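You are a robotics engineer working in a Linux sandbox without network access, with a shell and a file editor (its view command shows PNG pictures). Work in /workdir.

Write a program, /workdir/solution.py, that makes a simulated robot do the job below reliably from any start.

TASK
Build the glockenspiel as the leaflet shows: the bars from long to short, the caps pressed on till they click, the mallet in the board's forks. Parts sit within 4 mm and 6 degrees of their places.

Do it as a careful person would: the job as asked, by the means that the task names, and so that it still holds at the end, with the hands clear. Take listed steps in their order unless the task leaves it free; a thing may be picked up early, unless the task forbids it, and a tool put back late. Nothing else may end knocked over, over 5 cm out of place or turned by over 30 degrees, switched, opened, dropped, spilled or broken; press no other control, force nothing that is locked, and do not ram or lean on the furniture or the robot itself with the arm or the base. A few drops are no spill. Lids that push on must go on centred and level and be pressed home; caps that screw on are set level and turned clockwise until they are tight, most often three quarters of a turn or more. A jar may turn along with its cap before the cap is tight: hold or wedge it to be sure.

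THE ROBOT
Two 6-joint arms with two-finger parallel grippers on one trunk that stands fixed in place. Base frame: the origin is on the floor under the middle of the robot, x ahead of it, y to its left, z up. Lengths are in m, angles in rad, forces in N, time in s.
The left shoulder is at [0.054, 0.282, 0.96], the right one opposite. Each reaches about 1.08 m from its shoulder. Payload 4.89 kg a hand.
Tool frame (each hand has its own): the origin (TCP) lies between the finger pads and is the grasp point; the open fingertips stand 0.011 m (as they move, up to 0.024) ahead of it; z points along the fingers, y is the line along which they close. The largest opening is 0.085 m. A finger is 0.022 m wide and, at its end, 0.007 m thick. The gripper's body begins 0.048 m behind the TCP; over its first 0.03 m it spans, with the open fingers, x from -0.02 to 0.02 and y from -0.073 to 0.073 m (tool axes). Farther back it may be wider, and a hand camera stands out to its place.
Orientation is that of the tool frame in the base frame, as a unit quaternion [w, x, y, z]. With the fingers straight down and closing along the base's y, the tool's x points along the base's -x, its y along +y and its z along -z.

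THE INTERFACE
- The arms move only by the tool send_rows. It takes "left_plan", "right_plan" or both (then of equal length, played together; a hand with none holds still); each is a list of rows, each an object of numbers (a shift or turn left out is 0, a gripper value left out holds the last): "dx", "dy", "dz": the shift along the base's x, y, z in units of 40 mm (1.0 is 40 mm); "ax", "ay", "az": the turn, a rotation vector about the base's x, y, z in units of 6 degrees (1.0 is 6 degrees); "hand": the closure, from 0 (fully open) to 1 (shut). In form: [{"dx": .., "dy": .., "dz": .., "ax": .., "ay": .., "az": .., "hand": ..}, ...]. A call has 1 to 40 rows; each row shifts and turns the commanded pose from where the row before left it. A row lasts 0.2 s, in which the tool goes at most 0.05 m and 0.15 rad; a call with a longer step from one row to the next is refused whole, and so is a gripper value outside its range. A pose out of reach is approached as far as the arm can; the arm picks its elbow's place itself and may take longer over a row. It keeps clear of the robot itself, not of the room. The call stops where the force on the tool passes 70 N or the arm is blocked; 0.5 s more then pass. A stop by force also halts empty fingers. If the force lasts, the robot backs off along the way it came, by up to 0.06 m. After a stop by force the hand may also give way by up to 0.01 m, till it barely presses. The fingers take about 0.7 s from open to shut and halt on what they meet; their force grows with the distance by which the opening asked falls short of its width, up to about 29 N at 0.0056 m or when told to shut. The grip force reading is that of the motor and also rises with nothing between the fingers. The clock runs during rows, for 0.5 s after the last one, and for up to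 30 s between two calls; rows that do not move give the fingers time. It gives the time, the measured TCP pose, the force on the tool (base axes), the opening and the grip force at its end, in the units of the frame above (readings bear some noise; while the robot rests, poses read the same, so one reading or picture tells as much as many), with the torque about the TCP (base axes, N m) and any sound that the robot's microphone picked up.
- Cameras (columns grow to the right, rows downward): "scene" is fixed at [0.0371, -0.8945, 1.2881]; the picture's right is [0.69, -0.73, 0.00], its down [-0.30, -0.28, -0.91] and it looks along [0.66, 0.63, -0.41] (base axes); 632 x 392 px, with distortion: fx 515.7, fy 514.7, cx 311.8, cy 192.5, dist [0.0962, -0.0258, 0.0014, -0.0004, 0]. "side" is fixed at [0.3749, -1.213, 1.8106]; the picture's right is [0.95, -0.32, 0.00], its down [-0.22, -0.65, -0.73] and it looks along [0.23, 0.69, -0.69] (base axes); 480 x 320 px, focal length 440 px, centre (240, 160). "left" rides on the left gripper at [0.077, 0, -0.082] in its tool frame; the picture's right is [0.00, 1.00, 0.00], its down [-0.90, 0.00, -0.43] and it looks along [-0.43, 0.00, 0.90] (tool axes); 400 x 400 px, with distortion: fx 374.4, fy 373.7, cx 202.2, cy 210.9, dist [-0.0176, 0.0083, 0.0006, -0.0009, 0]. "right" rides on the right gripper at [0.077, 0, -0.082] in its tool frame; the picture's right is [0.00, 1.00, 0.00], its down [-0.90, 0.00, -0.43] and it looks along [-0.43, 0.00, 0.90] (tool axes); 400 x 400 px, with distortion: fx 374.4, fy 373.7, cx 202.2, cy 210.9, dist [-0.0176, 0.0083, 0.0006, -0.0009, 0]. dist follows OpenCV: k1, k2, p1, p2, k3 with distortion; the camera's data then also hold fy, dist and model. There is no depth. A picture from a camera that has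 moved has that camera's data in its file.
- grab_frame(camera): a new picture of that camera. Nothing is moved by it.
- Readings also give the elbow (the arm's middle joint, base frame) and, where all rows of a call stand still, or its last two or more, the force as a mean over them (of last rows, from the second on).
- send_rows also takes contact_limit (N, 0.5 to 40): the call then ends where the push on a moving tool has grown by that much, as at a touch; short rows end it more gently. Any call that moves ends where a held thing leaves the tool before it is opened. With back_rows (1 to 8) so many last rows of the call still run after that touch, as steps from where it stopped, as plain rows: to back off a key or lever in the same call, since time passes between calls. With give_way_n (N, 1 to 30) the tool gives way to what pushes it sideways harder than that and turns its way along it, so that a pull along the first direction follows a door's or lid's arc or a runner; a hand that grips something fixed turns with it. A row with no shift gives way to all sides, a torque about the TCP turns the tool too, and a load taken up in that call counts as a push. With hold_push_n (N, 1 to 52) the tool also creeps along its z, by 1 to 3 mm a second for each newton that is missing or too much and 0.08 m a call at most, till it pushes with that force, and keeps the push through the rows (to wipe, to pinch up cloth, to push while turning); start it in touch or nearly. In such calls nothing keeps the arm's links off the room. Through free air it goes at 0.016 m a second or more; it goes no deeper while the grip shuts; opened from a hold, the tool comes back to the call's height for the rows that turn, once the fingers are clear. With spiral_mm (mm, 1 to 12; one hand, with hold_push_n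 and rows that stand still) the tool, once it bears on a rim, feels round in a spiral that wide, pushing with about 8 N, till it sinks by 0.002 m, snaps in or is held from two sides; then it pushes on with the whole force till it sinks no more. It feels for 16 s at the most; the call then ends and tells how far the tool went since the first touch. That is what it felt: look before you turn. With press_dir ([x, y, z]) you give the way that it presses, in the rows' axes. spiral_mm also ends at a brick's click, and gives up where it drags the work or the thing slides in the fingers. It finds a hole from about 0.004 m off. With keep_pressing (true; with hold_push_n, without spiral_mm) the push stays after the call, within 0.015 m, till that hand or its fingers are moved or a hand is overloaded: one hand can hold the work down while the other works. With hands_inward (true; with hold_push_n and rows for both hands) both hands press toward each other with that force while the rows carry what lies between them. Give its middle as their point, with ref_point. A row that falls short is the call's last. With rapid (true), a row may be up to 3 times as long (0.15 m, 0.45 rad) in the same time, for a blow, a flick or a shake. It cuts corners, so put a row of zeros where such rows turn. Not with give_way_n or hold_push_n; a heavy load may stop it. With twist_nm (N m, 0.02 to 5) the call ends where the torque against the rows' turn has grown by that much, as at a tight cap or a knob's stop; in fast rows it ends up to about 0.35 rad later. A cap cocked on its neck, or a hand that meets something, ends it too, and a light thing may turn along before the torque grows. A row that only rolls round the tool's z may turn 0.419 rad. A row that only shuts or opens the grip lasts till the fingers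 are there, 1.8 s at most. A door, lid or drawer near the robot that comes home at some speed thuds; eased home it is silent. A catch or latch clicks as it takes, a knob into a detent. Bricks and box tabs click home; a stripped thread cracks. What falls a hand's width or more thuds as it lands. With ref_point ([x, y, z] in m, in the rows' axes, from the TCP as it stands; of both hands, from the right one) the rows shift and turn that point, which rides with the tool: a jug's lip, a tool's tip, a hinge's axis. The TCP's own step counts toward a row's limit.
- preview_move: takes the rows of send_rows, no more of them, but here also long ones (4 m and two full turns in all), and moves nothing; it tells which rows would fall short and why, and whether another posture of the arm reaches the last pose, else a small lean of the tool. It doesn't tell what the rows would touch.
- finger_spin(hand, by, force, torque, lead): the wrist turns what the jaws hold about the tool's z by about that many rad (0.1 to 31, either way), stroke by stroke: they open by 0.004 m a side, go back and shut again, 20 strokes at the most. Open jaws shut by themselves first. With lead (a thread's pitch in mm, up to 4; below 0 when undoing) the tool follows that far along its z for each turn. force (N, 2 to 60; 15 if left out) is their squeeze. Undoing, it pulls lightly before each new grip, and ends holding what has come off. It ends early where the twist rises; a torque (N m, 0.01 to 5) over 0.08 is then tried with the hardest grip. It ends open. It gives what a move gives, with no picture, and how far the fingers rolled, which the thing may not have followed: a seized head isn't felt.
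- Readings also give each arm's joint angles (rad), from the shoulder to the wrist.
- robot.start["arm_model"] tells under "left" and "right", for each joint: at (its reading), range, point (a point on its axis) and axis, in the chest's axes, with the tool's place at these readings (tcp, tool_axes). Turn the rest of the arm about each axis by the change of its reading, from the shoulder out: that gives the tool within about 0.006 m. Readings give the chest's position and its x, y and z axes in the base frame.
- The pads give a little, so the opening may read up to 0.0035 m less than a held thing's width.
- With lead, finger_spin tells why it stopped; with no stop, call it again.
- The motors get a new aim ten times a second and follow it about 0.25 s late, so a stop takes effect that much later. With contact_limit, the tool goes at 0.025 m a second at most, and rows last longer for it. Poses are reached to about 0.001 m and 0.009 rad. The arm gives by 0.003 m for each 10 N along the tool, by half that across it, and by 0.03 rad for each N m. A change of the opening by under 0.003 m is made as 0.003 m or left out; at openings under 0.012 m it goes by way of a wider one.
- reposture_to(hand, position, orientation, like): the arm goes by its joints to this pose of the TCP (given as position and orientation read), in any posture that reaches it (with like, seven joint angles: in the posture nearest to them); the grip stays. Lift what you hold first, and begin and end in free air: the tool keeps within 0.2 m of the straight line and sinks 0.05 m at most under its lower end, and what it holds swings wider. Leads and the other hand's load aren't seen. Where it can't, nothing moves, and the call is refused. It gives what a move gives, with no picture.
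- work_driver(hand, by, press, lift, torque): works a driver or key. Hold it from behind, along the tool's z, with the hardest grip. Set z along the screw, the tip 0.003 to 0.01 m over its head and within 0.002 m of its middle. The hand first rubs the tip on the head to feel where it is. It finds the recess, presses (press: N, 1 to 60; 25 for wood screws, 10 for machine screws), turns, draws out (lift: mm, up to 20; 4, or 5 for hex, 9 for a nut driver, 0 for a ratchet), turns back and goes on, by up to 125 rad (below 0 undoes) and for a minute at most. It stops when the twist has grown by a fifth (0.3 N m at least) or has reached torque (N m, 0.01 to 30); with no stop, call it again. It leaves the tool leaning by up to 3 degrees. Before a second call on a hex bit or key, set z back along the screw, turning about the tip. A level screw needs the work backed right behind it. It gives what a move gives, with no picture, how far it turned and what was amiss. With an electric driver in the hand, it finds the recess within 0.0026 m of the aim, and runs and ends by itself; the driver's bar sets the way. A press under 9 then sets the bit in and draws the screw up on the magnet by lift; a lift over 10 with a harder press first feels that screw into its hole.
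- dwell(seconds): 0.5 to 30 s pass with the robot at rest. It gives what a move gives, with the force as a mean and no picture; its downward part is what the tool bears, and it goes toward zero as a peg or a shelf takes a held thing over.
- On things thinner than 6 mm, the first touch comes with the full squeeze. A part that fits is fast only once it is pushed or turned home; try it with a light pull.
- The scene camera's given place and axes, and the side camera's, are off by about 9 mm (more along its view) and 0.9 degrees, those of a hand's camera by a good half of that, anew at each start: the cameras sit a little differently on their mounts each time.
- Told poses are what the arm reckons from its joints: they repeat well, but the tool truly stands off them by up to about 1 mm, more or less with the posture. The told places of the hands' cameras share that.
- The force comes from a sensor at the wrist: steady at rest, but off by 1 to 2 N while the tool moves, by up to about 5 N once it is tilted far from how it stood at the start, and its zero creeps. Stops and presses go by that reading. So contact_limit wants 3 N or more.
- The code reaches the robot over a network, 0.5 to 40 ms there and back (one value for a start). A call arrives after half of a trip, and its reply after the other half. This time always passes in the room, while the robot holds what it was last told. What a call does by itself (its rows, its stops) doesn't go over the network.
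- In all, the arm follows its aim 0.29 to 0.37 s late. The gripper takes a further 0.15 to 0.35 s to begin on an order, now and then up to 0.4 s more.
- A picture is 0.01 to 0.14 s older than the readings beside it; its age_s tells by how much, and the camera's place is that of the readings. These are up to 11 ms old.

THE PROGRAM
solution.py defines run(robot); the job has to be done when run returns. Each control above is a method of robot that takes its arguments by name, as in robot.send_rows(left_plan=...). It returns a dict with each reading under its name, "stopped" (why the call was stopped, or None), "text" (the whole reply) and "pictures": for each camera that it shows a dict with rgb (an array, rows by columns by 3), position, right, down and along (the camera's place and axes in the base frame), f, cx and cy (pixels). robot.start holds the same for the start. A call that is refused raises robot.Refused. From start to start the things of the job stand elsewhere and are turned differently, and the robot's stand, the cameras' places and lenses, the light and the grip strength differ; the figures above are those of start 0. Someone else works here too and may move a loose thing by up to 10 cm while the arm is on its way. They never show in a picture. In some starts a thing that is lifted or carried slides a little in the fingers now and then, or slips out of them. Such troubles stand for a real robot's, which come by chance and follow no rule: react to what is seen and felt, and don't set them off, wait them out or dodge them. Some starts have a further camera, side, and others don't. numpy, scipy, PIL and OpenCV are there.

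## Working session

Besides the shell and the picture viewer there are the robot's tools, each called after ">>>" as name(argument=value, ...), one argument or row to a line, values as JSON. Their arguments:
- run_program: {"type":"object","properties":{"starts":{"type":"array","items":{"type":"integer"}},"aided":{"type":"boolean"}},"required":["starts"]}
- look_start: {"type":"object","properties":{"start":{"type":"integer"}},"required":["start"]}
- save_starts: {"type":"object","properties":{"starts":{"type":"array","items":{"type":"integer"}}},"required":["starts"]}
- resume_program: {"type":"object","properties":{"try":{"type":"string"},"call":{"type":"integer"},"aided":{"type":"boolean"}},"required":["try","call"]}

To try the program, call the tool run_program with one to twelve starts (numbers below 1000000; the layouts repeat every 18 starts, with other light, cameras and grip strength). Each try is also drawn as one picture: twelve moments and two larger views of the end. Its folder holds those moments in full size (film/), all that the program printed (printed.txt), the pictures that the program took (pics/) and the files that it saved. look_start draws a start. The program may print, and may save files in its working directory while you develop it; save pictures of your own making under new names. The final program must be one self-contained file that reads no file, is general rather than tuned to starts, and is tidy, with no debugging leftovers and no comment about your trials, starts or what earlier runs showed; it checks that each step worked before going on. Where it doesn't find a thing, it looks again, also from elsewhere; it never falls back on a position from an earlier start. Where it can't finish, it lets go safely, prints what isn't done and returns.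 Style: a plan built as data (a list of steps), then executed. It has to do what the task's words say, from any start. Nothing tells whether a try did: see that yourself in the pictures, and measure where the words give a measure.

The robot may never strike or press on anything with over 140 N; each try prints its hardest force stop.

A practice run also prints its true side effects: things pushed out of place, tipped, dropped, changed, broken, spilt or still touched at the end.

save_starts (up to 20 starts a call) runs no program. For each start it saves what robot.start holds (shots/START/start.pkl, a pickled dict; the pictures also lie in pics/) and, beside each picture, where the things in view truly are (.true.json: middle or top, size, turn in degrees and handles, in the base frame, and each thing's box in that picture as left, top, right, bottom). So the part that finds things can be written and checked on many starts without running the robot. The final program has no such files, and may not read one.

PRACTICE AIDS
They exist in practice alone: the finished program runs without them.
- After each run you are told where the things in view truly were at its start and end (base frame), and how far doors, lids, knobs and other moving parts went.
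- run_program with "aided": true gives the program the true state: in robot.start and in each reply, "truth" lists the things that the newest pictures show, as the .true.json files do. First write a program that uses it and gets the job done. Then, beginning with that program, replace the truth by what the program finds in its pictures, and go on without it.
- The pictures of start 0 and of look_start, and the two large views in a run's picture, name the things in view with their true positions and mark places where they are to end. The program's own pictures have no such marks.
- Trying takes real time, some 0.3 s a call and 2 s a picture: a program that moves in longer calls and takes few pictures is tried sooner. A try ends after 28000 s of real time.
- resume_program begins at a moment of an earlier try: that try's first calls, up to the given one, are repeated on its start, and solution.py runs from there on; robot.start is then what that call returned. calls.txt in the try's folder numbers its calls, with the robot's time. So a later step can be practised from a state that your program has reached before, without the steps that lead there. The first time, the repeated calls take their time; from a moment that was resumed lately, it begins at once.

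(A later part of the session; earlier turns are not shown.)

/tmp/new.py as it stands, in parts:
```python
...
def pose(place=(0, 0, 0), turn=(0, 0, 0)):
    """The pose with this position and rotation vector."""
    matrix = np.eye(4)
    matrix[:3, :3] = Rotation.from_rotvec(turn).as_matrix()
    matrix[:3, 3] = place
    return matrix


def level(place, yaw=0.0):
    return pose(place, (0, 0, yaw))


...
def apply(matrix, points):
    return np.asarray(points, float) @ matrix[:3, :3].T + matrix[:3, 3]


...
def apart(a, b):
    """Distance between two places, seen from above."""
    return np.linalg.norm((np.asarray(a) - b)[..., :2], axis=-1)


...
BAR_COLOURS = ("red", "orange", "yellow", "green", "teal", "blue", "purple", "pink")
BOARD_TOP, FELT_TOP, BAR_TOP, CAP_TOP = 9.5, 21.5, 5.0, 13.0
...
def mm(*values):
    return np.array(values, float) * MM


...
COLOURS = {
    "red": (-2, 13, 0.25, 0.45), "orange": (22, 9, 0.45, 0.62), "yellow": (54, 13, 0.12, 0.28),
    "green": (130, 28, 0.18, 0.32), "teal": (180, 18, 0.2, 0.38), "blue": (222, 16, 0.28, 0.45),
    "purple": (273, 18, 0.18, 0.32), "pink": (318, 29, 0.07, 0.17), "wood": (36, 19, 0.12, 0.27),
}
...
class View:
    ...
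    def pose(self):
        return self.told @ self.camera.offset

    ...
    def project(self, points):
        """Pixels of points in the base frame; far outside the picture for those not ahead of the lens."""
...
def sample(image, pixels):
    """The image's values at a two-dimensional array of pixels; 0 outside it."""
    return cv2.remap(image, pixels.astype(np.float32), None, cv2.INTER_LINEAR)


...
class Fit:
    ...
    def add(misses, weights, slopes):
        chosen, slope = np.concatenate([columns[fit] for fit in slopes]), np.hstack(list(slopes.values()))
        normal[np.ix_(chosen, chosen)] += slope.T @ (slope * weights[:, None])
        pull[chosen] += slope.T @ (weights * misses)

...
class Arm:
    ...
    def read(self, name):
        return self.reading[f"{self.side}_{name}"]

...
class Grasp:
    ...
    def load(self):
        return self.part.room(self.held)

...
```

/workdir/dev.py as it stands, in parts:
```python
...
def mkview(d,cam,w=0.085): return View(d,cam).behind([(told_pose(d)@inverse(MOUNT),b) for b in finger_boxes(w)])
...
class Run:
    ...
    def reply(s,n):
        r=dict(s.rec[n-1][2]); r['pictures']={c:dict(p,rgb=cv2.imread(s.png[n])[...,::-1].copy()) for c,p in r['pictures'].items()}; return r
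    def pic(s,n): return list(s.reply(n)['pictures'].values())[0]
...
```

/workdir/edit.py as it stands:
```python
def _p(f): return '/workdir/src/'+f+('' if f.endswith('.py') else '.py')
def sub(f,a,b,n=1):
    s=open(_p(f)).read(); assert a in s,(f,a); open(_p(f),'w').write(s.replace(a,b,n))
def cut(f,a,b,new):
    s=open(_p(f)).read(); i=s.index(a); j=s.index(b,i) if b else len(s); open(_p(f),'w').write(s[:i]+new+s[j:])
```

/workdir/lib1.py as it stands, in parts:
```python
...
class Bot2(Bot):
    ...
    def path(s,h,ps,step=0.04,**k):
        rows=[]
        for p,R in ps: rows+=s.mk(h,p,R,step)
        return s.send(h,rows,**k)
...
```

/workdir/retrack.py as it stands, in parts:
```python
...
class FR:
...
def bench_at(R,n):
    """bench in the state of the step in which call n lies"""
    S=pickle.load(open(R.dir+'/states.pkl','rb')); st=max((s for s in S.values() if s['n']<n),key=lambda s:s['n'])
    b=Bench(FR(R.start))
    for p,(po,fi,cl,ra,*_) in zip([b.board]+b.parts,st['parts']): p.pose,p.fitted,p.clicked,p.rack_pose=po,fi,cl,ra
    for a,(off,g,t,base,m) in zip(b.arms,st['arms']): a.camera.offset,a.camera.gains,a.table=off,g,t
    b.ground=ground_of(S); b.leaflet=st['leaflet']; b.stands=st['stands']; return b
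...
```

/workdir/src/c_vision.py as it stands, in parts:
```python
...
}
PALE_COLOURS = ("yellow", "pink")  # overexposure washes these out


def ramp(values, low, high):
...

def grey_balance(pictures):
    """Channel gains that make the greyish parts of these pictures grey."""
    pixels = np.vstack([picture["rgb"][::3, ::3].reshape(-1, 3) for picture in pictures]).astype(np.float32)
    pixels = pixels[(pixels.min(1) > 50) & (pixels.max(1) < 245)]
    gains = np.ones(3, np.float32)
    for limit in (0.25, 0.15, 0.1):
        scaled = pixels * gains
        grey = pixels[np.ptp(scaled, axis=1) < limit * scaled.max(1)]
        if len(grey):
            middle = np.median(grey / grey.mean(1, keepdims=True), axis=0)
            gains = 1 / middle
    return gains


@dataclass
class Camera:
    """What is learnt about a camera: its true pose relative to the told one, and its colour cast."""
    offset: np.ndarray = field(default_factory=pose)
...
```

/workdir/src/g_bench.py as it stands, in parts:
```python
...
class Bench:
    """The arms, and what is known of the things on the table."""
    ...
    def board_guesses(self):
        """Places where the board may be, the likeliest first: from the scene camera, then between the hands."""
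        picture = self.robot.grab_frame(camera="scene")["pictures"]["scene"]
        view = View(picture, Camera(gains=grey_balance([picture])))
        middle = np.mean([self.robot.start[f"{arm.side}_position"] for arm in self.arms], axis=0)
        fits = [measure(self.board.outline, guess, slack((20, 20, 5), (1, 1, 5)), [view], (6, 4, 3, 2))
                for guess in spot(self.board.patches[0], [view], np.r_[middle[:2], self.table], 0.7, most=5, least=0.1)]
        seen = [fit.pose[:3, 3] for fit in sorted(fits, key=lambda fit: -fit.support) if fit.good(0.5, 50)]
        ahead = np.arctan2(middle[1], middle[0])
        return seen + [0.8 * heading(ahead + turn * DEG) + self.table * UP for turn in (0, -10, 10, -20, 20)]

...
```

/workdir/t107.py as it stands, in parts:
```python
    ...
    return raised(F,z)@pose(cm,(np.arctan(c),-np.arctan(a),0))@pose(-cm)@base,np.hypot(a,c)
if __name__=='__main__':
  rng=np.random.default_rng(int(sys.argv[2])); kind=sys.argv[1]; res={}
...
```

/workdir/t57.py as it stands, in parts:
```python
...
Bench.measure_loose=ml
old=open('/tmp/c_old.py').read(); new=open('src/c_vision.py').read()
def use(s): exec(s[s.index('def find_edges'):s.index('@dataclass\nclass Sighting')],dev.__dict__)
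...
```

View /workdir/v/a.png

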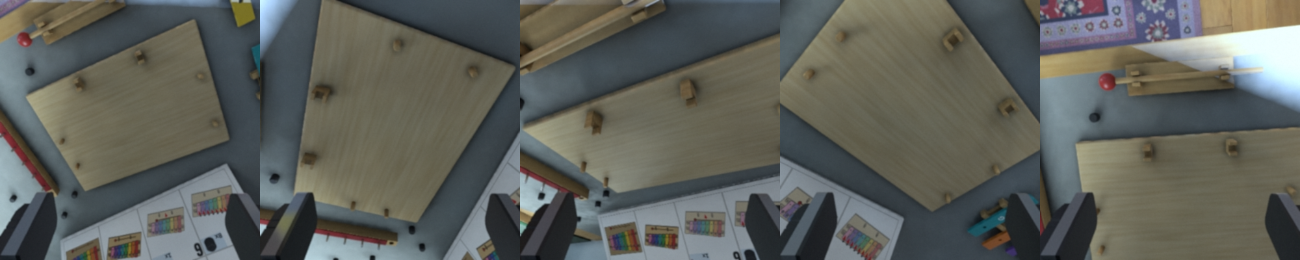

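```bash
cd /workdir
cat > t126.py <<'E'
from retrack import *
out=[]; seen=set()
def med(v,P):
    px=v.project(P); ok=(sample(v.free,px[None])[0]>0.5)&(px>2).all(1)&(px<397).all(1)
    if ok.sum()<len(P)*0.3: return np.zeros((0,3))
    c=v.picture['rgb'][px[ok,1].round().astype(int),px[ok,0].round().astype(int)].astype(np.float32); return c
for d in sorted(glob.glob('runs/0[3456]*'),reverse=True):
    n0=int(d.split('start')[1])
    if n0 in seen or not os.path.exists(d+'/states.pkl'): continue
    try:
        S=pickle.load(open(d+'/states.pkl','rb'))
        if 'fit the red rail' not in S or 'find the board' not in S: continue
        R=Run(os.path.basename(d)); z=S['fit the red rail']['n']; b=bench_at(R,z+1)
        if not R.png: continue
    except Exception as e: continue
    seen.add(n0); N=lambda k:S[k]['n']
    row=dict(start=n0,dir=d,first=[R.png[n] for n in sorted(R.png) if n<=N('calibrate the left camera')])
    for arm,a,e in ((b.arms[0],N('calibrate the left camera'),N('calibrate the right camera')),(b.arms[1],N('calibrate the right camera'),N('find the leaflet'))):
        ns=[n for n in sorted(R.png) if a<n<=e][-5:]
        vs=[mkview(R.pic(n),arm.camera) for n in ns]
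        G=mm(*product(range(-140,141,8),range(-100,101,8),[BOARD_TOP]))
        T=mm(*[(x,y,0) for x,y in product(range(-200,201,6),range(-160,161,6)) if abs(x)>175 or abs(y)>132])
        r=dict(gains=arm.camera.gains,pngs=[R.png[n] for n in ns],wood=np.vstack([med(v,apply(b.board.pose,G)) for v in vs]),table=np.vstack([med(v,apply(b.board.pose,T)) for v in vs]),bars={})
        for n in [n for n in sorted(R.png) if N('find the parts')<n<=z][:12]:
            if list(R.rec[n-1][2]['pictures'])[0]!=arm.side: continue
            v=mkview(R.pic(n),arm.camera)
            for bar in b.bars:
                P=bar.pose
                if P is None and n0==240: P=level((*{'teal':(.827,.299),'pink':(.648,.34)}[bar.name.split()[0]],b.bars[0].pose[2,3]),0)
                if P is not None:
                    c=med(v,apply(P,mm(*product([-50,-45,-25,-20,-15,15,20,25,45,50],[-5,0,5],[BAR_TOP]))))
                    if len(c): r['bars'].setdefault(bar.name.split()[0],[]).append(np.median(c,0))
        row[arm.side]=r
    out.append(row)
pickle.dump(out,open('/tmp/t126.pkl','wb')); print(len(out))
E
timeout 570 python3 t126.py
```

```text
131
```

```bash
cd /workdir && cat > t127.py <<'E'
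from dev import *
D=pickle.load(open('/tmp/t126.pkl','rb'))
def chroma(c):
    c=c[(c.min(1)>30)&(c.max(1)<245)]; return np.median(c/c.mean(1,keepdims=True),0)
def hs(c): return cv2.cvtColor(np.float32(c).reshape(1,-1,3)/255,cv2.COLOR_RGB2HSV)[0]
rows=[(d['start'],s,d[s]) for d in D for s in ('left','right') if len(d[s]['wood'])]
lr=lambda c:np.array([np.log(c[0]/c[1]),np.log(c[2]/c[1])])
W=np.array([lr(chroma(r['wood'])) for _,_,r in rows]); T=np.array([lr(chroma(r['table'])) for _,_,r in rows]); G=np.array([lr(1/r['gains']) for _,_,r in rows])
pc=lambda x:np.round(np.percentile(x,[0,2,10,50,90,98,100],axis=0).T,2).tolist()
print('wood raw',pc(W)); print('table raw',pc(T)); print('wood-table',pc(W-T)); print('wood-grey',pc(W-G))
print('odd',[(n,s,np.round(x,2).tolist()) for (n,s,_),x in zip(rows,W-G) if np.abs(x-np.median(W-G,0)).max()>0.09])
ref=np.median(W-G,0); print('ref',ref)
def gains_of(l): g=np.exp(-np.array([l[0],0,l[1]])); return g/g.mean()
def report(name,Ls):
    print(name)
    for col in BAR_COLOURS:
        H=[]
        for (n,s,r),l in zip(rows,Ls):
            cs=[c for c in r['bars'].get(col,[]) if c.max()<235]
            if cs: H.append(np.median((hs(np.array(cs)*gains_of(l))[:,0]-COLOURS[col][0]+180)%360-180))
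        print('  %-7s half %d'%(col,COLOURS[col][1]),np.round(np.percentile(H,[0,2,10,50,90,98,100])).astype(int).tolist(),'sd %.1f'%np.std(H))
if __name__=='__main__':
    report('now',G); report('wood',W-ref); report('table',T-np.median(T-G,0))
E
python3 t127.py
```

```text
wood raw [[0.03, 0.09, 0.12, 0.18, 0.23, 0.27, 0.38], [-0.45, -0.4, -0.37, -0.3, -0.24, -0.19, -0.15]]
table raw [[-0.14, -0.06, -0.03, 0.03, 0.07, 0.11, 0.24], [-0.18, -0.13, -0.11, -0.05, 0.01, 0.04, 0.08]]
wood-table [[0.09, 0.13, 0.14, 0.15, 0.17, 0.17, 0.19], [-0.3, -0.28, -0.27, -0.25, -0.23, -0.21, -0.2]]
wood-grey [[-0.0, 0.12, 0.13, 0.15, 0.16, 0.17, 0.17], [-0.3, -0.28, -0.27, -0.25, -0.23, -0.21, -0.0]]
odd [(240, 'left', [-0.0, -0.0])]
ref [ 0.14734206 -0.25362653]
now
  red     half 13 [-47, -12, -6, 1, 3, 3, 4] sd 6.8
  orange  half 9 [0, 0, 1, 1, 2, 3, 5] sd 0.7
  yellow  half 13 [-11, -8, -8, -6, -1, 8, 9] sd 3.4
  green   half 28 [-5, -4, -2, 0, 2, 4, 22] sd 2.7
  teal    half 18 [1, 3, 3, 5, 7, 9, 20] sd 1.9
  blue    half 16 [-1, 0, 0, 1, 2, 2, 4] sd 0.7
  purple  half 18 [-14, -12, -9, -6, -4, -3, 8] sd 2.5
  pink    half 29 [-42, -26, -13, 12, 16, 17, 17] sd 12.8
wood
  red     half 13 [-48, -13, -6, 1, 3, 4, 4] sd 6.6
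  orange  half 9 [0, 0, 1, 1, 2, 3, 5] sd 0.7
  yellow  half 13 [-12, -8, -7, -6, -2, 4, 9] sd 3.0
  green   half 28 [-7, -5, -4, 0, 2, 4, 4] sd 2.4
  teal    half 18 [0, 1, 2, 5, 7, 8, 9] sd 2.0
  blue    half 16 [-1, -1, 0, 1, 2, 2, 3] sd 0.7
  purple  half 18 [-12, -11, -9, -6, -2, 0, 60] sd 6.3
  pink    half 29 [-38, -25, -6, 11, 18, 19, 21] sd 11.3
table
  red     half 13 [-48, -12, -6, 1, 3, 3, 4] sd 6.7
  orange  half 9 [0, 0, 1, 1, 2, 3, 5] sd 0.7
  yellow  half 13 [-11, -9, -8, -6, -1, 7, 9] sd 3.3
  green   half 28 [-5, -3, -2, 0, 2, 4, 5] sd 1.9
  teal    half 18 [2, 2, 3, 5, 7, 9, 9] sd 1.4
  blue    half 16 [-1, 0, 0, 1, 2, 2, 3] sd 0.6
  purple  half 18 [-13, -11, -9, -6, -4, -3, 61] sd 6.2
  pink    half 29 [-39, -25, -11, 12, 16, 17, 17] sd 11.9
```

```bash
cd /workdir && python3 - <<'E'
from edit import *
s=open('src/c_vision.py').read(); a=s.index('def grey_balance'); z=s.index('@dataclass\nclass Camera')
open('/tmp/old_balance.py','w').write(s[a:z].replace('grey_balance','old_balance'))
new='''def grey_balance(pictures):
    """Channel gains that make the table grey in these pictures, and so leave the board its tinge."""
    def greyish(gains, limit=0.15):
        scaled = pixels * gains
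        return pixels[np.ptp(scaled, axis=1) < limit * scaled.max(1)]

    pixels = np.vstack([picture["rgb"][::3, ::3].reshape(-1, 3) for picture in pictures]).astype(np.float32)
    pixels = pixels[(pixels.min(1) > 50) & (pixels.max(1) < 245)]
    gains = max((WOOD_TINGE ** share for share in np.linspace(-1, 1, 17, dtype=np.float32)),
                key=lambda gains: len(greyish(gains)) * (1 + len(greyish(gains / WOOD_TINGE))))
    for limit in (0.15, 0.15, 0.1):
        if len(grey := greyish(gains, limit)):
            gains = 1 / np.median(grey / grey.mean(1, keepdims=True), axis=0)
    return gains


'''
s=s[:a]+new+s[z:]
s=s.replace('''# overexposure washes these out
''','''# overexposure washes these out
WOOD_TINGE = np.float32([1.16, 1, 0.78])  # the board's red, green and blue, next to the table's
''')
open('src/c_vision.py','w').write(s)
E
cat > t128.py <<'E'
from dev import *
exec(open('/tmp/old_balance.py').read())
D=pickle.load(open('/tmp/t126.pkl','rb'))
lr=lambda g:-np.array([np.log(g[0]/g[1]),np.log(g[2]/g[1])])
ld=lambda f:dict(rgb=cv2.imread(f)[...,::-1])
E={k:[] for k in('set old','set new','one old','one new','scene')}
for d in D:
    for s in('left','right'):
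        r=d[s]
        if not len(r['wood']): continue
        c=r['table']; c=c[(c.min(1)>30)&(c.max(1)<245)]; t=lr(1/np.median(c/c.mean(1,keepdims=True),0))
        P=[ld(f) for f in r['pngs']]
        for k,f in(('old',old_balance),('new',grey_balance)):
            E['set '+k].append((np.abs(lr(f(P))-t).max(),d['start'],s)); E['one '+k]+= [(np.abs(lr(f([p]))-t).max(),d['start'],s+str(i)) for i,p in enumerate(P)]
    for f in d['first']:
        if 'scene' in f: p=ld(f); E['scene'].append((np.abs(lr(old_balance([p]))-lr(grey_balance([p]))).max(),d['start'],np.round(lr(old_balance([p])),2).tolist(),np.round(lr(grey_balance([p])),2).tolist()))
for k,v in E.items(): print(k,len(v),np.round(np.percentile([x[0] for x in v],[50,90,99]),3),[(round(float(x[0]),2),*x[1:]) for x in sorted(v,key=lambda x:-x[0])[:7]])
print(grey_balance([ld(f) for f in D[0]['left']['pngs']]).dtype)
E
timeout 570 python3 t128.py
```

```text
set old 262 [0.005 0.012 0.046] [(0.26, 240, 'left'), (0.08, 116, 'right'), (0.07, 230, 'right'), (0.03, 222, 'right'), (0.03, 175, 'right'), (0.03, 159, 'right'), (0.02, 218, 'right')]
set new 262 [0.005 0.012 0.026] [(0.08, 116, 'right'), (0.03, 222, 'right'), (0.03, 159, 'right'), (0.03, 175, 'right'), (0.02, 218, 'right'), (0.02, 222, 'left'), (0.02, 241, 'right')]
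one old 1310 [0.006 0.016 0.075] [(0.26, 240, 'left4'), (0.26, 240, 'left1'), (0.26, 240, 'left3'), (0.23, 208, 'right3'), (0.22, 230, 'right4'), (0.19, 230, 'right3'), (0.09, 195, 'left4')]
one new 1310 [0.006 0.016 0.066] [(0.09, 158, 'right4'), (0.09, 195, 'left4'), (0.09, 194, 'left4'), (0.09, 195, 'right4'), (0.09, 248, 'left4'), (0.08, 116, 'right1'), (0.08, 116, 'right0')]
scene 131 [0.003 0.04  0.121] [(0.33, 206, [-0.009999999776482582, -0.019999999552965164], [-0.3400000035762787, 0.18000000715255737]), (0.13, 247, [0.05999999865889549, -0.07999999821186066], [-0.009999999776482582, 0.05999999865889549]), (0.09, 218, [0.05000000074505806, -0.009999999776482582], [-0.009999999776482582, 0.07999999821186066]), (0.09, 122, [0.09000000357627869, -0.07000000029802322], [0.019999999552965164, 0.019999999552965164]), (0.08, 158, [0.03999999910593033, -0.019999999552965164], [-0.029999999329447746, 0.05999999865889549]), (0.06, 133, [-0.009999999776482582, -0.05999999865889549], [-0.05000000074505806, 0.0]), (0.06, 234, [0.0, -0.05999999865889549], [-0.019999999552965164, -0.0])]
float32
```

```bash
cd /workdir && cat > t129.py <<'E'
from retrack import *
import retrack,dev,inspect as _i
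exec(open('/tmp/old_balance.py').read())
src=open('src/c_vision.py').read(); src=src[src.index('def grey_balance'):src.index('@dataclass\nclass Camera')]
exec(src.replace('grey_balance','lim_balance').replace('(-1, 1, 17','(-1, 0.625, 14'))
D=pickle.load(open('/tmp/t126.pkl','rb')); res={k:[] for k in('old','new','lim')}; new=grey_balance
for d in D[int(sys.argv[1])::2]:
    R=Run(os.path.basename(d['dir'])); S=pickle.load(open(R.dir+'/states.pkl','rb')); true=S['find the leaflet']['parts'][0][0][:3,3]
    n=[n for n in sorted(R.png) if 'scene' in R.rec[n-1][2]['pictures']][0]; rep=R.reply(n); last=None
    for k,f in(('old',old_balance),('new',new),('lim',lim_balance)):
        g=f([rep['pictures']['scene']])
        if last is None or np.abs(g-last[0]).max()>0.006:
            dev.grey_balance=f; b=Bench(FR(R.start)); b.robot.grab_frame=lambda **k:rep
            G=b.board_guesses(); last=(g,(d['start'],len(G)-5,int(apart(G[0],true)*1000)))
        res[k].append(last[1])
for k,v in res.items(): print(k,len(v),'bad:',[x for x in v if x[1]==0 or x[2]>60])
E
(timeout 560 python3 t129.py 0 > /tmp/a0.txt 2>&1 &  timeout 560 python3 t129.py 1 > /tmp/a1.txt 2>&1; wait); cat /tmp/a0.txt /tmp/a1.txt
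```

```text
old 66 bad: [(206, 0, 42), (121, 0, 26), (113, 0, 30)]
new 66 bad: [(206, 0, 42), (200, 2, 535), (133, 1, 69), (121, 1, 72), (113, 0, 30)]
lim 66 bad: [(206, 0, 42), (200, 2, 535), (133, 1, 69), (121, 1, 72), (113, 0, 30)]
old 65 bad: [(234, 0, 72), (171, 1, 128), (162, 2, 69)]
new 65 bad: [(247, 0, 64), (234, 0, 72), (171, 1, 128), (162, 2, 69), (153, 0, 110)]
lim 65 bad: [(247, 0, 64), (234, 0, 72), (171, 1, 128), (162, 2, 69), (153, 0, 110)]
```

```bash
cd /workdir && python3 - <<'E'
from edit import *
sub('c_vision.py','''def grey_balance(pictures):
    """Channel gains that make the table grey in these pictures, and so leave the board its tinge."""
    def greyish(gains, limit=0.15):''','''def grey_balance(pictures, of_board=True):
    """Channel gains that make the greyish parts of these pictures grey; in pictures of the board, not its wood."""
    def greyish(gains, limit=0.15):''')
sub('c_vision.py','''    gains = max((WOOD_TINGE ** share for share in np.linspace(-1, 1, 17, dtype=np.float32)),
                key=lambda gains: len(greyish(gains)) * (1 + len(greyish(gains / WOOD_TINGE))))
    for limit in (0.15, 0.15, 0.1):
''','''    firsts = [WOOD_TINGE ** (eighths / 8) for eighths in (range(-8, 9) if of_board else [0])]
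    gains = max(firsts, key=lambda gains: len(greyish(gains)) * (1 + len(greyish(gains / WOOD_TINGE))))
    for limit in (0.15 if of_board else 0.25, 0.15, 0.1):
''')
sub('g_bench.py','Camera(gains=grey_balance([picture])))','Camera(gains=grey_balance([picture], of_board=False)))')
E
sed -i 's/lr(grey_balance(\[p\]))/lr(grey_balance([p],False))/g' t128.py; timeout 500 python3 t128.py | cut -c1-230; grep -n "grey_balance" src/*.py
```

```text
set old 262 [0.005 0.012 0.046] [(0.26, 240, 'left'), (0.08, 116, 'right'), (0.07, 230, 'right'), (0.03, 222, 'right'), (0.03, 175, 'right'), (0.03, 159, 'right'), (0.02, 218, 'right')]
set new 262 [0.005 0.012 0.026] [(0.08, 116, 'right'), (0.03, 222, 'right'), (0.03, 159, 'right'), (0.03, 175, 'right'), (0.02, 218, 'right'), (0.02, 222, 'left'), (0.02, 241, 'right')]
one old 1310 [0.006 0.016 0.075] [(0.26, 240, 'left4'), (0.26, 240, 'left1'), (0.26, 240, 'left3'), (0.23, 208, 'right3'), (0.22, 230, 'right4'), (0.19, 230, 'right3'), (0.09, 195, 'left4')]
one new 1310 [0.006 0.016 0.066] [(0.09, 158, 'right4'), (0.09, 195, 'left4'), (0.09, 194, 'left4'), (0.09, 195, 'right4'), (0.09, 248, 'left4'), (0.08, 116, 'right1'), (0.08, 116, 'right0')]
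scene 131 [0. 0. 0.] [(0.0, 253, [-0.05999999865889549, 0.03999999910593033], [-0.05999999865889549, 0.03999999910593033]), (0.0, 252, [-0.009999999776482582, -0.029999999329447746], [-0.009999999776482582, -0.029999999329447746])
float32
src/c_vision.py:19:def grey_balance(pictures, of_board=True):
src/g_bench.py:172:        view = View(picture, Camera(gains=grey_balance([picture], of_board=False)))
src/g_bench.py:184:                view.camera.gains = grey_balance([view.picture])
src/g_bench.py:198:        arm.camera.gains = grey_balance([view.picture for view in views])
```

```bash
cd /workdir && ls && cat build.py && wc -l src/*.py
```

```text
__pycache__
alltruth.py
build.py
cam0_left.pkl
cam0_right.pkl
colstat.py
d_after.py
d_drop.py
d_drop2.py
d_drop3.py
d_drop4.py
d_drop5.py
d_drop6.py
d_exp1.py
d_flip.py
d_leaf.py
d_log.py
d_near.py
d_peek.py
d_push.py
d_regroup.py
d_resume.py
d_settle.py
d_survey.py
d_truth.py
d_wipe.py
dev.py
dig.py
e1.py
e2.py
e3.py
e4.py
edit.py
endviews.py
ev.py
exset.py
lib0.py
lib1.py
log.txt
margins.py
mkresume.py
model_shots.pkl
mont.py
o1.txt
ov.py
p_right.pkl
pfit.py
pics
reach.py
replay.py
retrack.py
runs
shots
solution.py
solution_050.py
src
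src_bak_ctx10a
src_bak_ctx11a
src_bak_ctx12a
src_bak_ctx12b
src_bak_ctx5
src_bak_ctx6
src_bak_ctx7
src_bak_ctx8a
src_bak_ctx9a
start0
t1.py
t10.py
t100.py
t101.py
t102.py
t103.py
t104.py
t105.py
t106.py
t107.py
t108.py
t109.py
t11.py
t110.py
t111.py
t112.py
t113.py
t114.py
t115.py
t116.py
t117.py
t118.py
t119.py
t120.py
t121.py
t122.py
t123.py
t124.py
t125.py
t126.py
t127.py
t128.py
t129.py
t2.py
t20.py
t21.py
t22.py
t23.py
t24.py
t3.py
t30.py
t31.py
t32.py
t33.py
t34.py
t35.py
t4.py
t40.py
t41.py
t42.py
t43.py
t44.py
t45.py
t46.py
t47.py
t48.py
t49.py
t5.py
t50.py
t51.py
t52.py
t53.py
t54.py
t55.py
t56.py
t57.py
t58.py
t6.py
t60.py
t61.py
t62.py
t63.py
t64.py
t65.py
t66.py
t7.py
t70.py
t71.py
t72.py
t73.py
t74.py
t75.py
t76.py
t8.py
t80.py
t81.py
t82.py
t83.py
t84.py
t85.py
t86.py
t87.py
t88.py
t89.py
t9.py
t90.py
texam.py
theld.py
tmal.py
tmal2.py
tplan.py
trail.py
treg.py
tstat.py
tstick.py
tstock.py
tturn.py
v
wipes.py
import glob,sys
s=''.join(open(f).read() for f in sorted(glob.glob('/workdir/src/*.py')))
for f in sys.argv[1:]: s+='\n\n'+open(f).read()
open('/workdir/solution.py','w').write(s)
   292 src/a_kit.py
   194 src/b_parts.py
   329 src/c_vision.py
   222 src/d_finding.py
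   116 src/e_arms.py
   165 src/f_grasps.py
   159 src/f_turning.py
   456 src/g_bench.py
   367 src/h_build.py
  2300 total
```

```bash
cd /workdir && python3 build.py d_log.py && python3 -c "import ast;ast.parse(open('solution.py').read())" && grep -n "def grey_balance" -A32 src/c_vision.py; cat d_log.py | head -60
```

```text
19:def grey_balance(pictures, of_board=True):
20-    """Channel gains that make the greyish parts of these pictures grey; in pictures of the board, not its wood."""
21-    def greyish(gains, limit=0.15):
22-        scaled = pixels * gains
23-        return pixels[np.ptp(scaled, axis=1) < limit * scaled.max(1)]
24-
25-    pixels = np.vstack([picture["rgb"][::3, ::3].reshape(-1, 3) for picture in pictures]).astype(np.float32)
26-    pixels = pixels[(pixels.min(1) > 50) & (pixels.max(1) < 245)]
27-    firsts = [WOOD_TINGE ** (eighths / 8) for eighths in (range(-8, 9) if of_board else [0])]
28-    gains = max(firsts, key=lambda gains: len(greyish(gains)) * (1 + len(greyish(gains / WOOD_TINGE))))
29-    for limit in (0.15 if of_board else 0.25, 0.15, 0.1):
30-        if len(grey := greyish(gains, limit)):
31-            gains = 1 / np.median(grey / grey.mean(1, keepdims=True), axis=0)
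32-    return gains
33-
34-
35-@dataclass
36-class Camera:
37-    """What is learnt about a camera: its true pose relative to the told one, and its colour cast."""
38-    offset: np.ndarray = field(default_factory=pose)
39-    gains: np.ndarray = field(default_factory=lambda: np.ones(3, np.float32))
40-
41-
42-class View:
43-    """A picture. `free` masks the pixels that nothing close to the lens hides."""
44-
45-    def __init__(self, picture, camera):
46-        self.picture, self.camera = picture, camera
47-        self.told = told_pose(picture)
48-        self.focal = np.array([picture["f"], picture.get("fy", picture["f"])])
49-        self.middle = np.array([picture["cx"], picture["cy"]])
50-        self.dist = picture.get("dist", np.zeros(5))
51-        self.free = np.ones(picture["rgb"].shape[:2], np.float32)
# ---- dev recorder
import zlib as _zl, pickle as _pk, time as _tm, traceback as _tb, sys as _sys
_LOG=open('log.txt','w'); _REC=[]; _N=[0]; _VIEWS=[]; _WATCH=set(); _SEEN={}
def _l(*a): print(*a,file=_LOG,flush=True)
def _f(T): return '(%.1f %.1f %.1f|y%.1f t%.1f)'%(*(T[:3,3]*1000),np.degrees(yaw_of(T)),np.degrees(tilt_of(T)))
def _d(d): return '(%.2f %.2f %.2f|%.2f %.2f %.2f)'%(*(d[:3]*1000),*np.degrees(d[3:]))
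def _who():
    f=_sys._getframe(2)
    while f.f_code.co_name in('send','move','grip'): f=f.f_back
    return f.f_code.co_name
class _Rec:
    def __init__(s,r): s._r=r; s.start=r.start; s.Refused=r.Refused
    def __getattr__(s,n):
        def call(**k):
            r=getattr(s._r,n)(**k); _N[0]+=1
            for c,p in (r.get('pictures') or {}).items(): p['call']=_N[0]
            q=dict(r); q['pictures']={c:{a:b for a,b in p.items() if a!='rgb'} for c,p in (r.get('pictures') or {}).items()}
            _REC.append((n,k,q))
            for t in (r.get('truth') or []):
                if any(w in t['name'].replace('felted ','') for w in _WATCH) and _SEEN.get(t['name'])!=(t['centre'],t['tilt']) and (t['name']!='pin cap' or t['tilt']>5):
                    _SEEN[t['name']]=(t['centre'],t['tilt']); _l('   truth #%d'%_N[0],t['name'],t['centre'],'yaw',t['yaw'],'tilt',t['tilt'])
            if n!='grab_frame' and n!='preview_move':
                h='left' if 'left_plan' in k or k.get('hand')=='left' else 'right'; rows=k.get(h+'_plan',[])
                o={a:b for a,b in k.items() if 'plan' not in a}
                ex={a:b for a,b in r.items() if not a.startswith(("left_","right_","chest")) and "joints allow" not in a and "stopped" not in a and a not in('text','pictures','stopped','time_s','truth')}
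                _l('   #%d %s %s n%d'%(_N[0],_who(),h[0],len(rows)),o or '','t%.0f'%r['time_s'],np.round(np.array(r[h+'_position'])*1000,1),'F',r[h+'_contact_force'],'w%.1f'%(r[h+'_width']*1000),(r['stopped'] or '').split('): ')[-1][:30],str(ex or '')[:200],('TEXT '+r['text'][:60]+' .. '+r['text'][-150:]).replace(chr(10),'|') if 'hold_push_n' in k and 'VERB' in globals() else '')
            return r
        return call
def _ser(o): return [(type(x).__name__,{k:(_ser(v) if k=='outline' else _pack(v) if k=='hiders' else v) for k,v in x.__dict__.items()}) for x in o]
def _pack(h): return (np.float32([a for a,b in h]),np.float32([b for a,b in h]))
_solve=solve
def solve(fits,*a,**k):
    _solve(fits,*a,**k); fr=_sys._getframe(1)
    while fr.f_code.co_name in('measure','measure_loose','fit_among_others','<listcomp>','<genexpr>'): fr=fr.f_back
    who=fr.f_code.co_name; p=fr.f_locals.get('part') or fr.f_locals.get('cap'); f=fits[0]; name=getattr(p,'name','')
    if who not in('candidates','examine') or f.support>0.55: _VIEWS.append(dict(who='track' if who=='measure_built' else who,n=_N[0],name=name,outline=_ser(f.outline),guess=f.guess,pose=f.pose,slack=f.slack,sup=f.support,count=f.count,kids=[(_ser(g.outline),g.pose) for g in fits[1:]],views=[(v.picture.get('call'),v.camera.offset,v.camera.gains,_zl.compress(np.packbits(v.free>0.5).tobytes())) for v in f.views]))
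    calls=[v.picture.get('call') for v in f.views]
    if who=='measure_built':
        _l('  track',len(fits),calls,_f(f.pose),'d',_d(f.off),'sup %.2f'%(sum(g.found for g in fits)/max(1,sum(g.visible for g in fits))))
        for q,g in fr.f_locals['fits'].items():
            if q in fr.f_locals['doubted']: _l('  seated',q.name,calls,_d(g.off),'sup %.2f n%d'%(g.support,g.count))
    elif who not in('candidates','examine') or f.support>0.55: _l('  fit',who,name,calls,_f(f.pose),'d',_d(f.off),'sup %.2f n%d'%(f.support,f.count))
    if len(a)>1: _l('  camera',_d(difference(np.eye(4),a[1].offset)),a[1].gains)
    return fits
_pg=plan_grasp
def plan_grasp(part,*a,**k):
    t=_tm.process_time(); g=_pg(part,*a,**k)
    if g is None: _l('plan',part.name,'NONE',_f(part.pose))
    else:
        T=inverse(g.held); _l('plan',part.name,_f(part.pose),g.arm.side,'lean %.0f cant %.0f'%(np.degrees(np.arcsin(-T[2,0])),np.degrees(np.arcsin(T[2,1]))),'x %.0f open %.0f turns %.0f %.0f'%(T[0,3]*1000,g.opening*1000,np.degrees(g.pick_turn),np.degrees(g.seat_turn)),'%.1fs'%(_tm.process_time()-t))
    return g
_ti=Trouble.__init__
def _tinit(s,*a): _l('TROUBLE #%d'%_N[0],*a); _ti(s,*a)
Trouble.__init__=_tinit
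_STATES={}; _co=carry_out
def carry_out(step,builder):
    b=builder.bench
    _STATES[step.words]=dict(n=_N[0],parts=[(p.pose,p.fitted,False,p.rack_pose,p.handled) for p in [b.board]+b.parts],arms=[(a.camera.offset,a.camera.gains,a.table,a.base,a.mount) for a in b.arms],leaflet=b.leaflet,stands=list(b.stands),busy=b.arms.index(b.busy) if b.busy else None)
    _l('STEP',step.words,'after #%d'%_N[0]); return _co(step,builder)
_run=run
```

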